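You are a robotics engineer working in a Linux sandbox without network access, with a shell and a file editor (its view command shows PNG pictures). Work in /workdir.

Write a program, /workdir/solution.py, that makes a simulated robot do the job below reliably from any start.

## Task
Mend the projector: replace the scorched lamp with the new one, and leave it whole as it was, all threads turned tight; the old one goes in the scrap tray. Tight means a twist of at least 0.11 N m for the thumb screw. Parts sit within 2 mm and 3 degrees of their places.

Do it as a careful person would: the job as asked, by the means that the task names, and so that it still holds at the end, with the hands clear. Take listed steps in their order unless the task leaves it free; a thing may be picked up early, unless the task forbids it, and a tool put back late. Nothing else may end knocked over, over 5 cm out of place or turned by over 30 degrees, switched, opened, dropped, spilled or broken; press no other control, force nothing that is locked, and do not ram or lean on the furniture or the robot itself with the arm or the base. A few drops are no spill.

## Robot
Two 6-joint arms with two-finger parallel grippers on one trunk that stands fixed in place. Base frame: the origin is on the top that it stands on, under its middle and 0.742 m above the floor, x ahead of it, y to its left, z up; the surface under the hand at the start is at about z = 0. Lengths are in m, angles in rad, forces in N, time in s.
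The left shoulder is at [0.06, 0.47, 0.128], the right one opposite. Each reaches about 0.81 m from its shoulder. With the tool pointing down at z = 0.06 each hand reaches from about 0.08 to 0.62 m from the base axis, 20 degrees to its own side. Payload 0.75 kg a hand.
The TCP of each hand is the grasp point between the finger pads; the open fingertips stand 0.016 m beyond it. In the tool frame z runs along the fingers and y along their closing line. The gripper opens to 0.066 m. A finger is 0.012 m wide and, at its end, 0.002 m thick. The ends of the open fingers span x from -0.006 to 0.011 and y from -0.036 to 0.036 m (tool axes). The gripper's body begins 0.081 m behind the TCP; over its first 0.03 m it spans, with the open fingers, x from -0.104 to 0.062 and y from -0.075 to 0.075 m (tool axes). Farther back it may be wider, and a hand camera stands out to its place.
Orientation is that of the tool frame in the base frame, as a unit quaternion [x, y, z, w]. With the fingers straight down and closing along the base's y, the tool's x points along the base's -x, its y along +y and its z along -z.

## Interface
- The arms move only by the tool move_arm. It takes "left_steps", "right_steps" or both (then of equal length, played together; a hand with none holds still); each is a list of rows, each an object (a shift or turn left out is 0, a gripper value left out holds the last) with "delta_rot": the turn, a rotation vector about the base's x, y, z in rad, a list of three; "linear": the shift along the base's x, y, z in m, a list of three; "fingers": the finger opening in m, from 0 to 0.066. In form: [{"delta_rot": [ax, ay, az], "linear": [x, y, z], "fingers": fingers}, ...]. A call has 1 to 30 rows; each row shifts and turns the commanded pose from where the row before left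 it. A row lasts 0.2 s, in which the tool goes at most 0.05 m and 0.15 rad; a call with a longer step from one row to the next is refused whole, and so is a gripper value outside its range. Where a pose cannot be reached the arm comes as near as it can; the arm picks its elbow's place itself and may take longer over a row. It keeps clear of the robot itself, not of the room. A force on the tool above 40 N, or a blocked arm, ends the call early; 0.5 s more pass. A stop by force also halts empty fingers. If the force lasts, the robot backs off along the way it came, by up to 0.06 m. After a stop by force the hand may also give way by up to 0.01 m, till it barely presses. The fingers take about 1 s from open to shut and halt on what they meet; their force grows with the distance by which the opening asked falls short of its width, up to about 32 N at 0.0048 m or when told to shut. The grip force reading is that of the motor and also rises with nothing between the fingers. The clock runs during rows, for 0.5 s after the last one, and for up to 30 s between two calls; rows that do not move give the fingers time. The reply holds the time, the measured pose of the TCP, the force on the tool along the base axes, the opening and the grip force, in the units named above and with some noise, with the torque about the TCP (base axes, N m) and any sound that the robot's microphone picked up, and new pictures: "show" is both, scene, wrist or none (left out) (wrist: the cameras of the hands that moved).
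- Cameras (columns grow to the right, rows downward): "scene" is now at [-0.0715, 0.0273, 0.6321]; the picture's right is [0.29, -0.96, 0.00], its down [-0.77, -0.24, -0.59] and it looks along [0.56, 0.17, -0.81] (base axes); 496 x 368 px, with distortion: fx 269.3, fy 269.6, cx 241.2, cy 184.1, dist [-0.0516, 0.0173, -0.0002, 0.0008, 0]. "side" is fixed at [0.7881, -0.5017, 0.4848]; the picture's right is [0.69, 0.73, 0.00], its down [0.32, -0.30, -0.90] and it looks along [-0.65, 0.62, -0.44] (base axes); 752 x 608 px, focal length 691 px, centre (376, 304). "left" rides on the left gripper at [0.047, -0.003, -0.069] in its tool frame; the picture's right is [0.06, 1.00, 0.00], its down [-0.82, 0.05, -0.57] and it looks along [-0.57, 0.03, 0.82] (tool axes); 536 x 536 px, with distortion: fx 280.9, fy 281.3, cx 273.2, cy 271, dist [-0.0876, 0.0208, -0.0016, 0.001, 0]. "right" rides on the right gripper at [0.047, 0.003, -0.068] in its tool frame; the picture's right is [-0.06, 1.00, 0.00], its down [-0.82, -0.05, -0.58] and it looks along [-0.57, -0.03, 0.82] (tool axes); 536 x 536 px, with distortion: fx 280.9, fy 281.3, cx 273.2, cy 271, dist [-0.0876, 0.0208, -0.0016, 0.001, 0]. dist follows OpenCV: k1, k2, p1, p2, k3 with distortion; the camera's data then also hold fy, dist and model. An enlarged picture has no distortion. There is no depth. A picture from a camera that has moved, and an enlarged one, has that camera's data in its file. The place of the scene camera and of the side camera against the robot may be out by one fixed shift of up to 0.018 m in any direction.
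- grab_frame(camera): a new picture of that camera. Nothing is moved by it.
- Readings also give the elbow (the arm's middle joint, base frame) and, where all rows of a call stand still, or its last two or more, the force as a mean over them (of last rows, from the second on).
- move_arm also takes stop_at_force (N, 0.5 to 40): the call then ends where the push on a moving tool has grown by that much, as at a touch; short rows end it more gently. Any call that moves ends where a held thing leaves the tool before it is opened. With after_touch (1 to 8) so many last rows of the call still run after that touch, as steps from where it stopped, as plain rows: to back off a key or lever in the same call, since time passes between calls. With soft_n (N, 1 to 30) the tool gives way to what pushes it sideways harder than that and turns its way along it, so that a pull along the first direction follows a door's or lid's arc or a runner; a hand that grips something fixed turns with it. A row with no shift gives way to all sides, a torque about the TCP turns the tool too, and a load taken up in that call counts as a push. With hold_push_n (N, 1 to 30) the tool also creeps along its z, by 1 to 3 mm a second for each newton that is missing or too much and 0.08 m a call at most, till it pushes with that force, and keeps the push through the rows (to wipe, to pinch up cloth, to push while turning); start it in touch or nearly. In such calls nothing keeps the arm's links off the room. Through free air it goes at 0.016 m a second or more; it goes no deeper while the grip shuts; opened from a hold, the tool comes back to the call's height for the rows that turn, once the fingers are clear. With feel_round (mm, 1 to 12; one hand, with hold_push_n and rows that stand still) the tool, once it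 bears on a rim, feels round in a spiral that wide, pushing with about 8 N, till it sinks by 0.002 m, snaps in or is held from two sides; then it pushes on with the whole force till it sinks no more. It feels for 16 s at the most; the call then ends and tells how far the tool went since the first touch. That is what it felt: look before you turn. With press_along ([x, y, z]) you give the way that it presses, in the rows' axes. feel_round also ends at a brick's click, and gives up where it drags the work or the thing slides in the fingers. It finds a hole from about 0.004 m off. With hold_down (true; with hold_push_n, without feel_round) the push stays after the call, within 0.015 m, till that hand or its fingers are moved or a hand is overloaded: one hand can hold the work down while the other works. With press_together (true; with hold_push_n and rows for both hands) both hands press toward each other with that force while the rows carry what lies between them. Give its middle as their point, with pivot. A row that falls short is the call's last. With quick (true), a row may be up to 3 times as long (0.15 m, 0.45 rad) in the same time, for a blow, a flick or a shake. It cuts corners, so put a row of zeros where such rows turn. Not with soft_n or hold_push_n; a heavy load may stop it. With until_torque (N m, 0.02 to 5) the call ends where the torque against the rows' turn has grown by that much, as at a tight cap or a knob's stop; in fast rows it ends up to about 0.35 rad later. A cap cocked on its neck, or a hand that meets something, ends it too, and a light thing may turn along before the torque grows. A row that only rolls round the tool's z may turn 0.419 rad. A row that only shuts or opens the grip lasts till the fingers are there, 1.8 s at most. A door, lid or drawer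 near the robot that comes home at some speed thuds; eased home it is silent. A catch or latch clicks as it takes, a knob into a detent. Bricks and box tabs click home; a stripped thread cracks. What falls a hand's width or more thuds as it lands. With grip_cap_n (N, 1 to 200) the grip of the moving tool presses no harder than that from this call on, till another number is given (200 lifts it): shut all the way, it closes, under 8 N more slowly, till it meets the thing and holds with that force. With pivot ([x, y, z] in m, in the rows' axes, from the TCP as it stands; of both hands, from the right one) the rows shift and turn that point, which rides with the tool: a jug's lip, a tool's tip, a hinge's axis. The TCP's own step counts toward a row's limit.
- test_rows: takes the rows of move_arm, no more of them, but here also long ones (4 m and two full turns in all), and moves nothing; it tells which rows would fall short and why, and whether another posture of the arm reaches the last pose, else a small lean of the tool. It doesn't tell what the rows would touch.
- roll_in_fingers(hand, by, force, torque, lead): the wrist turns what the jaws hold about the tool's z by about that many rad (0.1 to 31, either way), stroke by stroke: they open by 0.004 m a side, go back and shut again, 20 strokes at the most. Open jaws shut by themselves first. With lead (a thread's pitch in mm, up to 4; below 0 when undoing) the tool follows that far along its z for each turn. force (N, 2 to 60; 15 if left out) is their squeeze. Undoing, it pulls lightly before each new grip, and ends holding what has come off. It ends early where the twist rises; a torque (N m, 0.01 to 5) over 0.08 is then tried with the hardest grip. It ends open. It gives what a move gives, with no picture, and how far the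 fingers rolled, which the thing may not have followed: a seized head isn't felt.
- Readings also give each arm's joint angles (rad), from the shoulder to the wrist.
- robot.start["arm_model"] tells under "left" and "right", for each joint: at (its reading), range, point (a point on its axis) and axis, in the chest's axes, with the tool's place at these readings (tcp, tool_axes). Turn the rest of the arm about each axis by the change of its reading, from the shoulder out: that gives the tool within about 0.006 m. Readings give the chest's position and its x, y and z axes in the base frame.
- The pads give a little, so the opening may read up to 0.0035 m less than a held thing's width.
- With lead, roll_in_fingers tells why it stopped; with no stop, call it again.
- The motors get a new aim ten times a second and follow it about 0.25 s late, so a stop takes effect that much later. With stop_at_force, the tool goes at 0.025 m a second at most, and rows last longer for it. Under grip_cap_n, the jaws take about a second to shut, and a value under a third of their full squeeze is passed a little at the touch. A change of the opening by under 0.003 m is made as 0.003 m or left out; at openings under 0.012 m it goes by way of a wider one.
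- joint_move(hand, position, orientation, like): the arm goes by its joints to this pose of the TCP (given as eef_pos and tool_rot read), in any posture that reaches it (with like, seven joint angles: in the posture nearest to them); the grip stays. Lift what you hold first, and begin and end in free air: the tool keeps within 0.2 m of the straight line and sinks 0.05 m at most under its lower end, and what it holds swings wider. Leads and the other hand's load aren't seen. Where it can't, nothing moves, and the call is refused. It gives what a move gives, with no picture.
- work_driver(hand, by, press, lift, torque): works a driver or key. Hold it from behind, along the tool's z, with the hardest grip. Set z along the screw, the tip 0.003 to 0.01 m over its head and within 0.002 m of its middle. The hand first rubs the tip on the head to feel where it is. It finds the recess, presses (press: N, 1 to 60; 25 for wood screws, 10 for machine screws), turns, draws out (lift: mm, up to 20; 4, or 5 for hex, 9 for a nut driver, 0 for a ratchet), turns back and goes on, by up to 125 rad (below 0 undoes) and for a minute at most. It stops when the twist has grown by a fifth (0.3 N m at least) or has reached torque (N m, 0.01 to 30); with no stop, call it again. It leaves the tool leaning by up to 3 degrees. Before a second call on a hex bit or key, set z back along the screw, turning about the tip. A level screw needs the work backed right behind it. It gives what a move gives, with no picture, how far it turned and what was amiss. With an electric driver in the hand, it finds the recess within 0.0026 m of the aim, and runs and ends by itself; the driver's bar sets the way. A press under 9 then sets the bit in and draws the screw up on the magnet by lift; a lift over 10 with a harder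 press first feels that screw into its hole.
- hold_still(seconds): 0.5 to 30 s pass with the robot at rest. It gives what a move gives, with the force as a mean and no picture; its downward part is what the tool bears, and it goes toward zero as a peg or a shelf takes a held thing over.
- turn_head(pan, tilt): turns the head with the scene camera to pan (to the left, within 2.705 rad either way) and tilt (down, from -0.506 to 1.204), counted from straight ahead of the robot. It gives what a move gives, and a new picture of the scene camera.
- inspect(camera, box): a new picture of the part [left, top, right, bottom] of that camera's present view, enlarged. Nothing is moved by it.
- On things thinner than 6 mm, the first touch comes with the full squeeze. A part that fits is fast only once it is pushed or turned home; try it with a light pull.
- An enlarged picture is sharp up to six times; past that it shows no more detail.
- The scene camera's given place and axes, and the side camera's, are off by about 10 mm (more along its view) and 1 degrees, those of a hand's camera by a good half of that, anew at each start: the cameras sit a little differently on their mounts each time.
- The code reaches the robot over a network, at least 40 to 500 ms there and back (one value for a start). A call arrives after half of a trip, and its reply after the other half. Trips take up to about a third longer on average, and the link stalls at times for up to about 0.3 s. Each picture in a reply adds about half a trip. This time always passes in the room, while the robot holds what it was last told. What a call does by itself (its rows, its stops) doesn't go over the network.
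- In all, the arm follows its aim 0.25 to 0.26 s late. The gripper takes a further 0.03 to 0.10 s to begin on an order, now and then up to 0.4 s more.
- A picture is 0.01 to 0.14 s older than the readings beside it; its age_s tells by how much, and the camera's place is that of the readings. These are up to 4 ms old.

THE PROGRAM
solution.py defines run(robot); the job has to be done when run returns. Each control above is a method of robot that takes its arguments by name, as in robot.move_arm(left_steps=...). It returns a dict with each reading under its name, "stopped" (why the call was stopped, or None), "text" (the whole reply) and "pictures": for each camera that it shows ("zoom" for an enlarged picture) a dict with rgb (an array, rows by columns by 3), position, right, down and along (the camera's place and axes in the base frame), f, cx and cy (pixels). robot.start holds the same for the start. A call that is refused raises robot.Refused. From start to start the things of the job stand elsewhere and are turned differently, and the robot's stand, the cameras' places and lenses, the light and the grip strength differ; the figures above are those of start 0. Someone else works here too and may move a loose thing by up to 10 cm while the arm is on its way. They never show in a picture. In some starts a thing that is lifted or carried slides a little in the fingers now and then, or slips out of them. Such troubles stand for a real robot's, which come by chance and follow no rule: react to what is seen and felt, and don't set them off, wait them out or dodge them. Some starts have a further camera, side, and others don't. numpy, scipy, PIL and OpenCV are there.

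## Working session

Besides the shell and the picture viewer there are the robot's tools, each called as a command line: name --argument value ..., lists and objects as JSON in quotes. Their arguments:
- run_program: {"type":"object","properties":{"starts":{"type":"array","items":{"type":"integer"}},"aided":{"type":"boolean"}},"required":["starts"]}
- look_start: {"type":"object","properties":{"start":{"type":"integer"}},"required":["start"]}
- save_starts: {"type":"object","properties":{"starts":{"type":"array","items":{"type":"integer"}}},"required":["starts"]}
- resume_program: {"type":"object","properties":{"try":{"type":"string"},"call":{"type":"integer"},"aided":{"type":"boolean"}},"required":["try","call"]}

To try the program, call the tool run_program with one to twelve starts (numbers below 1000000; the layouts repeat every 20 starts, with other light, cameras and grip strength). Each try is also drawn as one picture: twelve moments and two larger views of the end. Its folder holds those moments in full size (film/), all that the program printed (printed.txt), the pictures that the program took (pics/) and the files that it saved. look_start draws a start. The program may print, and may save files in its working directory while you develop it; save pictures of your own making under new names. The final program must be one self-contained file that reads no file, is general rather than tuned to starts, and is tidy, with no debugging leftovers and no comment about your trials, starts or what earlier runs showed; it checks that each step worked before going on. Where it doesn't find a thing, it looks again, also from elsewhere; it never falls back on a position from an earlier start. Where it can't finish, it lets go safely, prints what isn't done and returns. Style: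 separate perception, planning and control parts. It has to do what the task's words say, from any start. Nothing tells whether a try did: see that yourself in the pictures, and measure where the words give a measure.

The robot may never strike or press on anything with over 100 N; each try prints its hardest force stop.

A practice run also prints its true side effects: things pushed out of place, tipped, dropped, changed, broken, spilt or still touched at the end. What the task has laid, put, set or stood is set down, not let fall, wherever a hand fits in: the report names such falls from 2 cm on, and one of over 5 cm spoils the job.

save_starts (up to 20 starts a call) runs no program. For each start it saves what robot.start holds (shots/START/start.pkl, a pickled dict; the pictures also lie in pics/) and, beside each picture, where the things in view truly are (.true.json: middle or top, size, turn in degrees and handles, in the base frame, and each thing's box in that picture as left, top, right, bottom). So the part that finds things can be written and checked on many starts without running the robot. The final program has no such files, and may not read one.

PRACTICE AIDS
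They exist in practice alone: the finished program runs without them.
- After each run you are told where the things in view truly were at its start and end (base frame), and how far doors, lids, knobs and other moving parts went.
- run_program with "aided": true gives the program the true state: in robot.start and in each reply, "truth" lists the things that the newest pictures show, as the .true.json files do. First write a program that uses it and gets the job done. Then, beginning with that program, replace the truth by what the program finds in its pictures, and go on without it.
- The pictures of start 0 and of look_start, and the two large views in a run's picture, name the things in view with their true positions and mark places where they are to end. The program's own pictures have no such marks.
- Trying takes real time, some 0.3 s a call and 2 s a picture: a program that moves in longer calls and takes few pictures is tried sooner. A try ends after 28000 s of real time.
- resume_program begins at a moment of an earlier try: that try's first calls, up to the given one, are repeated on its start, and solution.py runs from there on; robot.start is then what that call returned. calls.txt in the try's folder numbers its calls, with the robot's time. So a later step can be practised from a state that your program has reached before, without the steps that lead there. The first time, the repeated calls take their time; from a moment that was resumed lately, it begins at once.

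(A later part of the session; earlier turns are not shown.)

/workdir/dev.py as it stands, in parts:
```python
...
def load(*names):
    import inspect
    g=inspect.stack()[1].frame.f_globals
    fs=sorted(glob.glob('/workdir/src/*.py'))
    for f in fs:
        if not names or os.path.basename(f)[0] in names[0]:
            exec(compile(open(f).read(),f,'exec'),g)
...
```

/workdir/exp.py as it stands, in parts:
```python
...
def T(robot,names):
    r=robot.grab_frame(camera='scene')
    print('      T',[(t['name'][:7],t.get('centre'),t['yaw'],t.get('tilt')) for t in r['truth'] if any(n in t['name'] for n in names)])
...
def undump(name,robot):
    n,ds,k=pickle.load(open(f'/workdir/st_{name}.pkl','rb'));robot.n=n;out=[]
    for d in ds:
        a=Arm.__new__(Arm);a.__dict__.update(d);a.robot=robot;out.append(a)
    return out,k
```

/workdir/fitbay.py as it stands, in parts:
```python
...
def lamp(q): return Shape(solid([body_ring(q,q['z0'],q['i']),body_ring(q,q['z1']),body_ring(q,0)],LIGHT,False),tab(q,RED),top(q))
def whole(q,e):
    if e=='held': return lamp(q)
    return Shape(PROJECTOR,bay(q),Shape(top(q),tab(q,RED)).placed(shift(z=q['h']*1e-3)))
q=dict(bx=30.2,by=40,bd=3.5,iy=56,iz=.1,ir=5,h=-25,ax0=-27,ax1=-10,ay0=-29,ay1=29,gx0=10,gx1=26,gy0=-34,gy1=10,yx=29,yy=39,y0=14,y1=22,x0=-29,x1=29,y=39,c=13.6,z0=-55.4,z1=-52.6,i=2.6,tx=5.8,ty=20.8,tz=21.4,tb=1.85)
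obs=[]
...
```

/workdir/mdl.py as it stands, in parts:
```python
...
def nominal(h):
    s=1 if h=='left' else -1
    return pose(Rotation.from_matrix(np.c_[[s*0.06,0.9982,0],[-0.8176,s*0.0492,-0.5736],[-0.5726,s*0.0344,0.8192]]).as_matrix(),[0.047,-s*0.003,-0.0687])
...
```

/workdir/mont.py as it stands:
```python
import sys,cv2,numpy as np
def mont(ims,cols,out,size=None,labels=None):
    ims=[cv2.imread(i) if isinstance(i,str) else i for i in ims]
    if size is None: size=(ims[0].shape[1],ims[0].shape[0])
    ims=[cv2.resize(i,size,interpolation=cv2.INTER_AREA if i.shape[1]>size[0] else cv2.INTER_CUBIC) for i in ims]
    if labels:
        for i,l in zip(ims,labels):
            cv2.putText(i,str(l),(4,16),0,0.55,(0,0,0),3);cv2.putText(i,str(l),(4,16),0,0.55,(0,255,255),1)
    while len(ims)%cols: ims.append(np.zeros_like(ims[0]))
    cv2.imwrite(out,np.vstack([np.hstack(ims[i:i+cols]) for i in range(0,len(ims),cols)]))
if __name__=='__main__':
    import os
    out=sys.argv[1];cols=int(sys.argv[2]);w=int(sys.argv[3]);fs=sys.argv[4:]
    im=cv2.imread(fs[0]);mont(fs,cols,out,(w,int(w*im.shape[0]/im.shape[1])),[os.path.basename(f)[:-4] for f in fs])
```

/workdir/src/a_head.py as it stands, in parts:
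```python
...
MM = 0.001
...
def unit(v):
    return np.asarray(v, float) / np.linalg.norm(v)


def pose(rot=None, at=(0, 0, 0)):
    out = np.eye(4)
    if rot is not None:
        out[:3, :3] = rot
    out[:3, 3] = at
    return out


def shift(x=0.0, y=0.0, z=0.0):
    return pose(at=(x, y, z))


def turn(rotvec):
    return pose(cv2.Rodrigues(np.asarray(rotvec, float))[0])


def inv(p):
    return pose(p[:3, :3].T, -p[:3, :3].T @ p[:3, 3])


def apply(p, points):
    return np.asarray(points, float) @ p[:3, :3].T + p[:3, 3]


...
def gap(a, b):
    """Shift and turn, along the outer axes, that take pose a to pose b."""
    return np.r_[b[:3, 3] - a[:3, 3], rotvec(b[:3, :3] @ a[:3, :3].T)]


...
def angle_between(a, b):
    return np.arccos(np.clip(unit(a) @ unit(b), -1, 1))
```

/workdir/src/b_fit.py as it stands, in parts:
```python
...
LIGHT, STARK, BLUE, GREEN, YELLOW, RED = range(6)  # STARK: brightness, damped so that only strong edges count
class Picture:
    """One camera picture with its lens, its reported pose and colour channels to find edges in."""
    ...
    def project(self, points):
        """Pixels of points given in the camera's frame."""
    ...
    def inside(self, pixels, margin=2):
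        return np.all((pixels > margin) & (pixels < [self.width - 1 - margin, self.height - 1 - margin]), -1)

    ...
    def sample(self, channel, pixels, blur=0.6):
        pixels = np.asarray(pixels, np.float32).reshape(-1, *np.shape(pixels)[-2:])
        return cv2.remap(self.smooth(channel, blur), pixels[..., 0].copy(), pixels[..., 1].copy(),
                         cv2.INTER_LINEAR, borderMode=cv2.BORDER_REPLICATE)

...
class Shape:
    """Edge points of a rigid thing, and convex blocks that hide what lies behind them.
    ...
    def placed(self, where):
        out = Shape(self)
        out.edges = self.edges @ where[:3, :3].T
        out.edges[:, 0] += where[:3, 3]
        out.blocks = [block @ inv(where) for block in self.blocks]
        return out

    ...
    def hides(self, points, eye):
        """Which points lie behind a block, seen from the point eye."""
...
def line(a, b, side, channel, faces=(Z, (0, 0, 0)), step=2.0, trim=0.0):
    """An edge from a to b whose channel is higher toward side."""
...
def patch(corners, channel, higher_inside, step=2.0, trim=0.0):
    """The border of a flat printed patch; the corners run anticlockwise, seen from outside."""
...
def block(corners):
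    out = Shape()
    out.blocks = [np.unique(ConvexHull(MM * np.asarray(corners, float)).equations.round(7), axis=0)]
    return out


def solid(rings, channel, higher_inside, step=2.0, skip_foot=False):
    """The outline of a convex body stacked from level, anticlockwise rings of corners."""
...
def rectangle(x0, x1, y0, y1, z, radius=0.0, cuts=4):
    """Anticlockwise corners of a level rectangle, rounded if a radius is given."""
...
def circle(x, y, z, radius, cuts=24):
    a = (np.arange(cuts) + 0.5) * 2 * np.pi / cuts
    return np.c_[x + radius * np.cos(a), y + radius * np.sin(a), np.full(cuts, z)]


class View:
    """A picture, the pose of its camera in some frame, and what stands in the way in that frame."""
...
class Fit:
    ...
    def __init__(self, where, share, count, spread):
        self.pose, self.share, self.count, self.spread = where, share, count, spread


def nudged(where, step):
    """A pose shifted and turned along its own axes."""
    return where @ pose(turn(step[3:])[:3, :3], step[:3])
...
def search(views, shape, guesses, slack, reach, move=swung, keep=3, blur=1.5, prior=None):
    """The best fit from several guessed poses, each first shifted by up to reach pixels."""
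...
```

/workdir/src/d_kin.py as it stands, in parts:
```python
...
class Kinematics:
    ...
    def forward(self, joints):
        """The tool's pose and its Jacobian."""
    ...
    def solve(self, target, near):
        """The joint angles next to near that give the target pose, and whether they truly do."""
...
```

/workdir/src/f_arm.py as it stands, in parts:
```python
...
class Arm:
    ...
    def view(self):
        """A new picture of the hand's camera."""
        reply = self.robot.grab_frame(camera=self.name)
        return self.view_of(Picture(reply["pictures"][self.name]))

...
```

View /workdir/v/a.png

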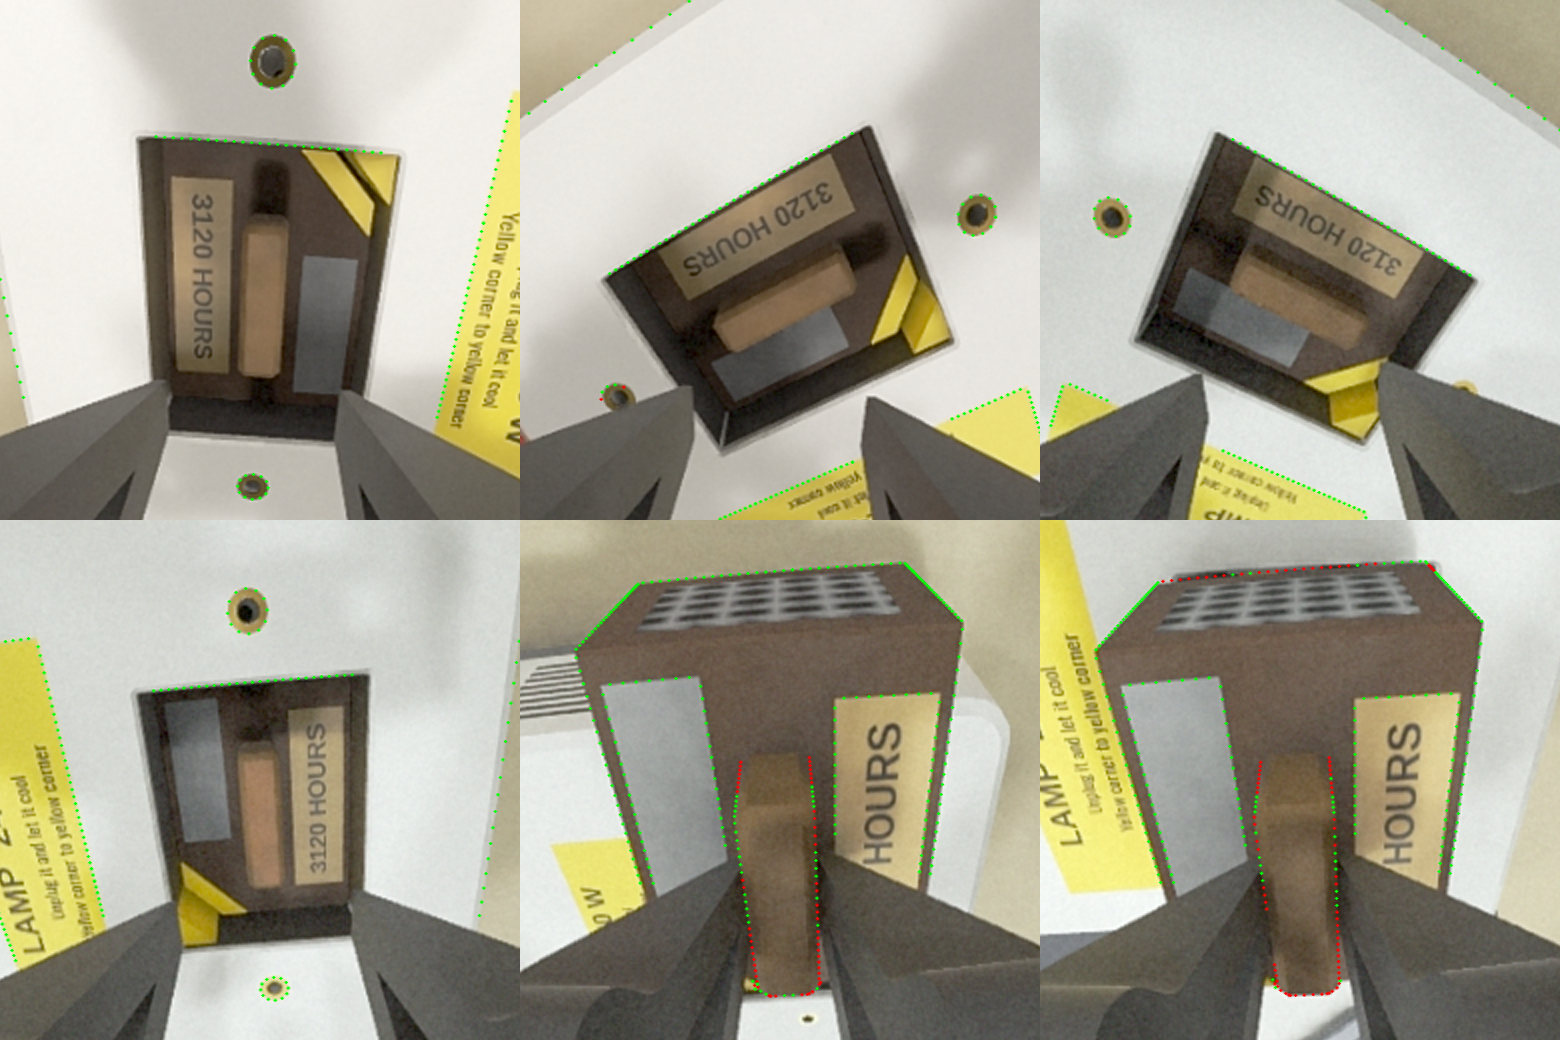

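```bash
cd /workdir && python3 - <<'E'
s=open('fitbay.py').read()
s=s.replace("def whole(q,e):","PROJECTOR.blocks=Shape(*[block(np.r_[rectangle(*r,0),rectangle(*r,-3)]) for r in[(-60,-30.8,-80,80),(30.8,130,-80,80),(-60,130,40.1,185),(-60,130,-85,-40.1)]]).blocks\ndef whole(q,e):")
s=s.replace("bx=30.2","bx=30.7").replace("x0=-29,x1=29","x0=-29.9,x1=29.9").replace("gx0=10,gx1=26","gx0=11,gx1=27").replace("yx=29,","yx=30,")
open('fitbay.py','w').write(s)
E
python3 fitbay.py | tail -7 | head -1
```

```text
rms 0.275 bx=30.99(0.03) by=39.67(0.04) bd=3.55(0.14) iy=55.66(0.06) iz=0.11(0.18) ir=5.01(0.04) h=-25.04(0.11) ax0=-27.08(0.03) ax1=-10.19(0.03) ay0=-28.77(0.04) ay1=28.74(0.06) gx0=11.04(0.03) gx1=27.01(0.04) gy0=-33.66(0.04) gy1=9.97(0.07) yx=29.71(0.08) yy=37.91(0.08) y0=12.61(0.13) y1=21.89(0.13) x0=-29.38(0.04) x1=29.72(0.05) tx=5.86(0.02) ty=20.66(0.06) tz=20.61(0.11)
```

View /workdir/v/a.png

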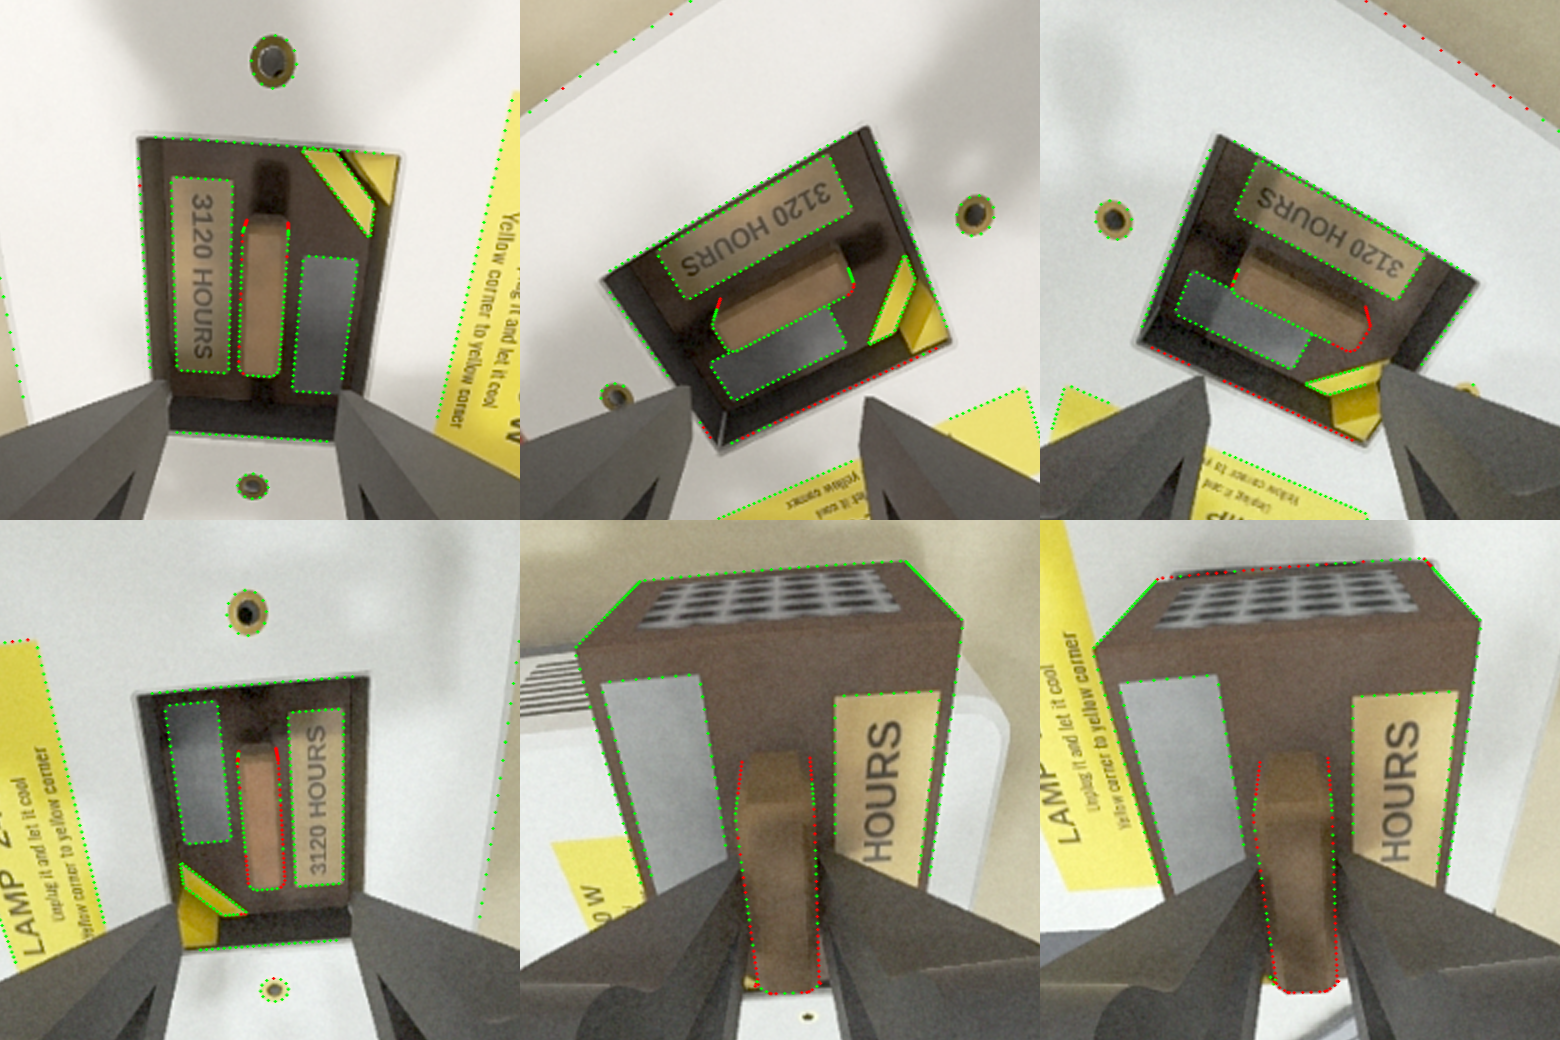

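```bash
cd /workdir
python3 - <<'E'
from exp import *
(L,R),k=undump('back',type('r',(),{})())
q=np.array([1.246,0.412,1.442,0.005,1.091,-0.276]);T_,J=R.kinematics.forward(q);print(T_[:3,3])
d=np.r_[.0011,-.0019,-.0285,np.radians([-2.3,.6,-.3])];dq=np.linalg.solve(J,d)
tau=-J.T@np.array([-5.9,-16.4,35.3,-.62,.39,.08]);print(dq,tau,tau/dq)
E
cat runs/009_start3/calls.txt | sed -n '150,156p' | cut -c1-250; cat runs/009_start3/pics/232_zoom.json; python3 -c "
import cv2;print(cv2.imread('/workdir/runs/009_start3/pics/232_zoom.png').shape)"
```

```text
[0.2194 0.0059 0.0996]
[-0.0019  0.0479  0.0163 -0.0039 -0.0229  0.0044] [-0.2765 16.5075  5.9643 -0.2349 -2.7422  0.0421] [145.5864 344.4223 365.5833  60.7682 119.8697   9.5926]
150 273.8 s move_arm
151 273.9 s grab_frame
152 276.7 s move_arm
153 276.9 s grab_frame
154 278.4 s move_arm
155 278.6 s grab_frame
156 278.8 s grab_frame
{"position": [-0.0849, 0.0151, 0.6175], "right": [0.1972, -0.9804, 0.0], "down": [-0.8802, -0.1771, -0.4404], "along": [0.4318, 0.0869, -0.8978], "f": 491.5, "cx": 102.2, "cy": 206.8, "age_s": 0.026}(369, 496, 3)
```

```bash
cd /workdir && mkdir -p old && cp src/*.py old/ && cat > src/c_shapes.py <<'E'


# ----------------------------------------------------------------------------------------------
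# Perception: the shapes of the fingers and of the job's things
# ----------------------------------------------------------------------------------------------

TOP = 0.107            # height of the projector's top; its frame lies there, in the middle of the lamp bay
TRAY_FLOOR = 0.004
LAMP_HOME = -0.025     # a seated lamp's top against the projector's top
LIP = 0.003            # the cover's lip stands this far below its plate
SCREW_Y = 0.056        # the screws sit this far to either side of the bay's middle
SCREW_HOME = 0.021     # height of a screw's top over the cover's underside when it sits right down
SCREW_NECK = 0.023     # a screw's frame lies on its axis, this far below its top
CASE = (-70, 140, -93, 197)                            # the projector's outline, mm
LAMP_BOX = np.array([[-29.6, -38.8, -56], [29.6, 38.8, 0]]) * MM


def box(x0, x1, y0, y1, z0, z1):
    return block(np.r_[rectangle(x0, x1, y0, y1, z0), rectangle(x0, x1, y0, y1, z1)])


def finger_edges(opening):
    """The straight edges of both fingers that the hand's camera sees, in the tool frame."""
    parts, faces = [], (unit([1, 0, -1]), np.zeros(3))
    for s in (-1, 1):
        near, far, root, ridge, shoulder = [
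            (x, s * (opening / 2 / MM + y), z) for x, y, z in
            [(6.75, 0.1, 16), (-1.75, 0, 15.8), (-25.3, 6.54, -48), (8.44, 2.7, 14), (15.2, 17.56, -20)]]
        parts += [line(near, far, Z, STARK, faces, 0.5, 1.0), line(far, root, -X - s * Y, STARK, faces, 1.5, 1.5),
                  line(ridge, shoulder, X + s * Y + Z, STARK, faces, 1.0)]
    return Shape(*parts)


def gripper_blocks(opening):
    """What the gripper hides from its own camera, in the tool frame."""
    blade = [(-3, -1, 17), (9.5, -1, 17), (9.5, 3.5, 17), (-3, 3.5, 17),
             (-32, 6, -60), (24, 5, -60), (24, 37, -60), (-32, 37, -60)]
    knuckle = [(x, y, z) for x, z in [(20, -38), (27, -50), (27, -75), (-30, -75)] for y in (4, 42)]
    return Shape(box(-104, 25, -80, 80, -100, -75),
                 *[block([(x, s * (opening / 2 / MM + y), z) for x, y, z in corners])
                   for s in (-1, 1) for corners in (blade, knuckle)])


def projector_shape():
    """The projector's top: its warning label, its key panel and its rounded rim."""
    return Shape(
        patch(rectangle(53.1, 86.9, -54.9, 54.9, 0), BLUE, False, trim=1),
        patch(rectangle(60.1, 119.8, 74.1, 173.6, 0), BLUE, False, trim=1),
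        *[patch(circle(88.1, 122.6 + k * 30.7, 1.3, 8.8, 12), BLUE, True, 4) for k in (-1, 0, 1)],
        solid([rectangle(*CASE, -3.5, 15), rectangle(-66.5, 136.5, -89.5, 193.5, 0, 11.5)], BLUE, True, 5))


def bay_shape():
    """What the cover hides: the bay's rim and the two brass inserts."""
    rim = rectangle(-30.75, 30.75, -40, 40, 0)
    return Shape(*[line(a, b, Z - unit(np.cross(Z, b - a)), BLUE, (Z, unit(np.cross(Z, b - a))), 2, 4)
                   for a, b in zip(rim, np.roll(rim, -1, 0))],
                 *[patch(circle(0, s * SCREW_Y / MM, 0.1, 5, 12), BLUE, False) for s in (-1, 1)])


def case_blocks():
    """The projector's body round its bay."""
    x0, x1, y0, y1 = CASE
    return Shape(*[box(*part, -TOP / MM, 0) for part in
                   [(x0, -31, y0, y1), (31, x1, y0, y1), (x0, x1, 40, y1), (x0, x1, y0, -40)]])


def cover_shape():
    """The lamp cover; its frame lies in the middle of the plate's underside."""
    return Shape(
        solid([rectangle(-42, 42, -69.05, 69.05, z, 6.1) for z in (0.1, 2.74)], LIGHT, False),
        *[patch(rectangle(x - 1.2, x + 1.2, -35, 35, 3.8), LIGHT, False, 4) for x in (-30, -24, -18, 18, 24, 30)],
        box(-6.5, 6.5, -18.5, 18.5, 4, 20.5))


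def lamp_marks(tab_channel):
    """A lamp's tab and the marks beside it; its frame lies at the foot of the tab, x away from the lens."""
    tab = [rectangle(-5.9, 5.9, -20.7, 20.7, z, 1.8, 1) for z in (0, 19.3)] + [rectangle(-4, 4, -19, 19, 21.1, 0.7, 1)]
    return Shape(solid(tab, tab_channel, True, 2, skip_foot=True),
                 patch(rectangle(-27.2, -10.2, -28.75, 28.75, 0.1), LIGHT, True, 2, 0.5),
                 patch(rectangle(11, 27, -33.7, 10, 0.1), BLUE, True, 2, 0.5),
                 patch([(29.7, 16, 0.3), (29.7, 25.3, 0.3), (17.1, 37.9, 0.3), (7.8, 37.9, 0.3)], YELLOW, True, 2, 0.3))


def lamp_shape(tab_channel):
    def ring(z, inset):
        x, y, cut = 29.6 - inset, 38.8 - inset, 13.6 - 0.586 * inset
        return [(x, y - cut, z), (x - cut, y, z), (-x, y, z), (-x, -y, z), (x, -y, z)]

    label = [(29.7, -21.9, -34.5), (29.7, 21.9, -34.5), (29.7, 21.9, -16.5), (29.7, -21.9, -16.5)]
    return Shape(solid([ring(-55.6, 2.6), ring(-52.8, 0), ring(0, 0)], LIGHT, False), lamp_marks(tab_channel),
                 patch(label, STARK, True, 2, 0.5))


PROJECTOR, BAY, CASE_BLOCKS, COVER = projector_shape(), bay_shape(), case_blocks(), cover_shape()
SCREW = solid([circle(0, 0, SCREW_NECK / MM - z, 11.15) for z in (13.1, 2.4)], LIGHT, False)
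NEW_LAMP, OLD_LAMP = lamp_shape(GREEN), lamp_shape(RED)
TRAY = solid([rectangle(-70, 70, -85, 85, z) for z in (0, 28)], RED, True, 4)
E
cat > src/d_find.py <<'E'


# ----------------------------------------------------------------------------------------------
# Perception: finding things whose place is not known yet
# ----------------------------------------------------------------------------------------------

LOOSE = np.array([0.03, 0.03, 0.03, 0.1, 0.1, 0.1])     # slack of a fit that may move freely
FLAT = np.array([0.02, 0.02, 0.02, 0.05, 0.05, 0.05])   # slack of a fit near a resting pose


def hand_camera_mount(picture, nominal, opening):
    """The camera's true pose in the tool frame, from how the fingers lie in its picture."""
    def across(view, guess, shift_px):
        return pose(at=guess[:3, 3] + view.camera[:3, :2] @ (shift_px / picture.focal * 0.09))

    guesses = [pose(at=nominal[:3, 2] * depth) for depth in np.arange(-0.021, 0.0211, 0.003)]
    fit = search([View(picture, nominal)], finger_edges(opening), guesses, [0.008, 0.005, 0.008, 0.007, 0.007, 0.007],
                 30, across, prior=np.eye(4))
    return inv(fit.pose) @ nominal, fit


def peaks(view, level, score, size, least=0.3):
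    """Places on a level plane where a patch of that size outscores its surroundings, best first."""
    cell = 0.005
    grid = np.stack(np.meshgrid(np.arange(-0.2, 0.65, cell), np.arange(-0.7, 0.75, cell), [level]), -1)[:, :, 0]
    points = apply(inv(view.camera), grid)
    pixels = view.picture.project(points)
    seen = view.picture.inside(pixels) & (points[..., 2] > 0.6 * np.hypot(points[..., 0], points[..., 1]))
    seen[seen] = ~view.obstacles.hides(grid[seen], view.camera[:3, 3])
    if not seen.any():
        return []
    channels = [view.picture.sample(channel, pixels, 1.0) for channel in range(RED + 1)]
    values = np.where(seen, score(channels, np.median(channels[LIGHT][seen])), 0).astype(np.float32)
    contrast = ndimage.gaussian_filter(values, 0.3 * size / cell) - 0.7 * ndimage.gaussian_filter(values, size / cell)
    found = (contrast == ndimage.maximum_filter(contrast, int(size / cell))) & (contrast > least)
    return list(grid[found][np.argsort(-contrast[found])])


def is_yellow(channels, usual):
    return channels[YELLOW] > 0.75 * channels[LIGHT] + 10


def is_red(channels, usual):
    return channels[RED] > 0.9 * channels[LIGHT] + 10


def is_dark(channels, usual):
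    return (channels[LIGHT] < 0.5 * usual) + 2.0 * (channels[GREEN] > 0.8 * channels[LIGHT] + 15)


def is_bluish(channels, usual):
    return (channels[BLUE] > 1.03 * channels[LIGHT]) & (channels[LIGHT] < usual)


def spun(at, rots, count, span=2 * np.pi):
    """Poses at a place: each of the orientations, turned about the upright in count steps."""
    return [pose(at=at) @ turn(Z * span * k / count) @ rot for rot in rots for k in range(count)]


def rummage(view, shape, guesses, reach, slack=FLAT):
    """The best fit from guesses that may be reach metres off sideways."""
    scale = view.picture.focal[0] / np.linalg.norm(guesses[0][:3, 3] - view.camera[:3, 3])
    blur = float(np.clip(np.round(0.005 * scale) / 2, 1, 4))
    return search([view], shape, guesses, slack, reach * scale, slid, 5, blur)


def best_of(fits, least):
    """The first fit that is clearly right, else the best one that is good enough, else None."""
    best = None
    for fit in fits:
        if fit.good(least) and (best is None or fit.share > best.share):
            best = fit
        if fit.good(least + 0.15):
            break
    return best


def find_projector(view):
    label = shift(-0.07)
    return best_of((rummage(view, PROJECTOR, spun(spot, [label], 48), 0.02)
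                    for spot in peaks(view, TOP, is_yellow, 0.05, 0.15)[:5]), 0.45)


def find_tray(view):
    return best_of((rummage(view, TRAY, spun(spot * [1, 1, 0], [np.eye(4)], 18, np.pi), 0.05)
                    for spot in peaks(view, 0.015, is_red, 0.12, 0.15)[:3]), 0.45)


def lamp_height(up):
    """Height of a resting lamp's frame over its support, if its own axis up points upward."""
    return -np.min(LAMP_BOX @ up)


def lamp_rests(spot, level):
    """Poses of a lamp that rests on any of its five flat sides, with its body's middle over a spot."""
    rests = [shift(z=lamp_height(up)) @ upended(up) for up in (X, Z, -X, Y, -Y)]
    rests = [shift(*-apply(rest, LAMP_BOX.mean(0))[:2]) @ rest for rest in rests]
    return spun((spot[0], spot[1], level), rests, 24)


def screw_rests(cover, side):
    """Poses of a screw in a hole of the cover: upright at several heights, or tipped to any side."""
    hole = cover @ shift(0, side * SCREW_Y, 0.0027)
    tipped = [turn(X * 0.54) @ shift(z=0.002)]
    return [hole @ shift(z=z) for z in (-0.0047, 0, 0.0053)] + [hole @ rest for rest in spun((0, 0, 0), tipped, 16)]
E
python3 - <<'E'
s=open('/workdir/src/b_fit.py').read()
s=s.replace("""        self.pose, self.share, self.count, self.spread = where, share, count, spread
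""","""        self.pose, self.share, self.count, self.spread = where, share, count, spread

    def good(self, share=0.6, count=35):
        return self.share >= share and self.count >= count
""")
open('/workdir/src/b_fit.py','w').write(s)
s=open('/workdir/src/a_head.py').read()
s+='''

def upended(up):
    """The least turn that makes the direction up point upward."""
    axis = np.cross(up, Z)
    return turn(axis / max(np.linalg.norm(axis), 1e-9) * angle_between(up, Z))
'''
open('/workdir/src/a_head.py','w').write(s)
E
git -C /workdir status >/dev/null 2>&1 || true
mv src/d_kin.py src/e_plan.py
cat > tfind.py <<'E'
from dev import *
import time
load('abcd')
for k in range(20):
    s=pickle.load(open(f'shots/{k}/start.pkl','rb'))
    T={}
    for f in glob.glob(f'shots/{k}/pics/*.true.json'):
        for t in (lambda d:d if isinstance(d,list) else d['things'])(json.load(open(f))): T[t['name']]=t
    p=Picture(s['pictures']['scene']);v=View(p,p.reported);t0=time.time()
    f=find_projector(v);c=T['lamp cover']['centre'];P=shift(c[0],c[1],TOP)
    if f is None: print(k,'no projector',peaks(v,TOP,is_yellow,.05,.15));continue
    g=gap(P,f.pose);v=View(p,P@inv(f.pose)@p.reported,CASE_BLOCKS.placed(P));t1=time.time()
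    tr=find_tray(v);t2=time.time()
    pk=peaks(v,.035,is_dark,.07,.15);l=np.array(T['new lamp']['centre']);d=[np.hypot(*(q-l)[:2]) for q in pk]
    print(k,round(f.share,2),(g[:3]*1e3).round(),np.degrees(g[3:]).round(1),round(t1-t0,1),'tray',tr and (round(tr.share,2),((tr.pose[:3,3]-T['scrap tray']['centre'])*1e3).round()),round(t2-t1,1),'lamp',len(pk),np.argmin(d),round(min(d),3))
E
python3 tfind.py
```

```text
0 0.94 [14. 10. 12.] [0.7 0.1 0.5] 0.3 tray (np.float64(0.92), array([ 16.,  -7., -30.])) 0.2 lamp 19 2 0.035
1 0.93 [19. -0. 14.] [ 0.3 -1.1  0.5] 0.2 tray (np.float64(0.9), array([ 20., -19., -43.])) 0.2 lamp 25 0 0.027
2 0.94 [-6.  2. -1.] [-0.3 -0.4 -0. ] 0.3 tray (np.float64(0.93), array([ 16.,  -9., -36.])) 0.2 lamp 22 1 0.032
3 0.93 [ 29. -10.  -2.] [-0.6 -1.8 -0.1] 0.2 tray (np.float64(0.9), array([ 17., -10., -37.])) 0.2 lamp 24 2 0.032
4 0.96 [2. 2. 5.] [-0.4 -0.9 -0.3] 0.2 tray (np.float64(0.94), array([ 17., -12., -32.])) 0.3 lamp 25 0 0.031
5 0.95 [ 24.  -9. -12.] [-0.2  0.5  0.6] 0.3 tray (np.float64(0.94), array([ 18., -13., -37.])) 0.2 lamp 25 0 0.023
6 0.94 [18. 14. -1.] [ 1.4  0.2 -0.1] 0.2 tray (np.float64(0.96), array([ 16., -11., -34.])) 0.2 lamp 22 0 0.025
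7 0.98 [-7. -9.  7.] [ 0.1 -0.8  0.3] 0.2 tray (np.float64(0.96), array([ 17., -11., -34.])) 0.2 lamp 22 0 0.021
8 0.97 [18. -1.  6.] [ 1.5 -0.3 -0.6] 0.2 tray (np.float64(0.95), array([ 19.,  -7., -32.])) 0.2 lamp 19 3 0.031
9 0.97 [ -3. -11.   9.] [-0.2 -0.8 -0. ] 0.2 tray (np.float64(0.95), array([ 15., -12., -34.])) 0.2 lamp 25 2 0.022
10 0.96 [9. 6. 7.] [1.1 0.4 1.2] 0.4 tray (np.float64(0.95), array([ 18., -12., -32.])) 0.3 lamp 23 0 0.024
11 0.9 [13. -3. 17.] [ 0.4 -0.6  0.2] 0.3 tray (np.float64(0.95), array([ 16., -11., -33.])) 0.3 lamp 21 2 0.037
12 0.94 [-35.   3.   5.] [ 0.2  0.7 -0.1] 0.3 tray (np.float64(0.92), array([ 16.,  -9., -31.])) 0.2 lamp 20 6 0.031
13 0.98 [-4. 19. 13.] [-0.1 -0.8  0.1] 0.2 tray (np.float64(0.95), array([ 15., -10., -33.])) 0.2 lamp 23 0 0.023
14 0.92 [25. -6. 14.] [ 0.3 -1.1 -0.1] 0.2 tray (np.float64(0.92), array([ 14., -10., -30.])) 0.2 lamp 20 0 0.025
15 0.97 [-15.  -8.  -1.] [ 0.1  0.3 -0.9] 0.3 tray (np.float64(0.93), array([ 13.,  -7., -30.])) 0.2 lamp 23 0 0.022
16 0.94 [-2. -2. -9.] [-0.7 -0.5 -0.7] 0.2 tray (np.float64(0.94), array([ 13., -11., -36.])) 0.2 lamp 21 1 0.021
17 0.88 [ 10. -25.  13.] [ 0.1 -1.6 -0.2] 0.3 tray (np.float64(0.86), array([ 20., -19., -44.])) 0.2 lamp 25 0 0.025
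18 0.93 [ 14. -20.  13.] [-0.5 -1.  -0.9] 0.2 tray (np.float64(0.93), array([ 15., -12., -34.])) 0.2 lamp 27 0 0.022
19 0.95 [26.  2.  0.] [ 0.1 -1.   0.6] 0.3 tray (np.float64(0.91), array([ 20., -13., -34.])) 0.3 lamp 18 0 0.024
```

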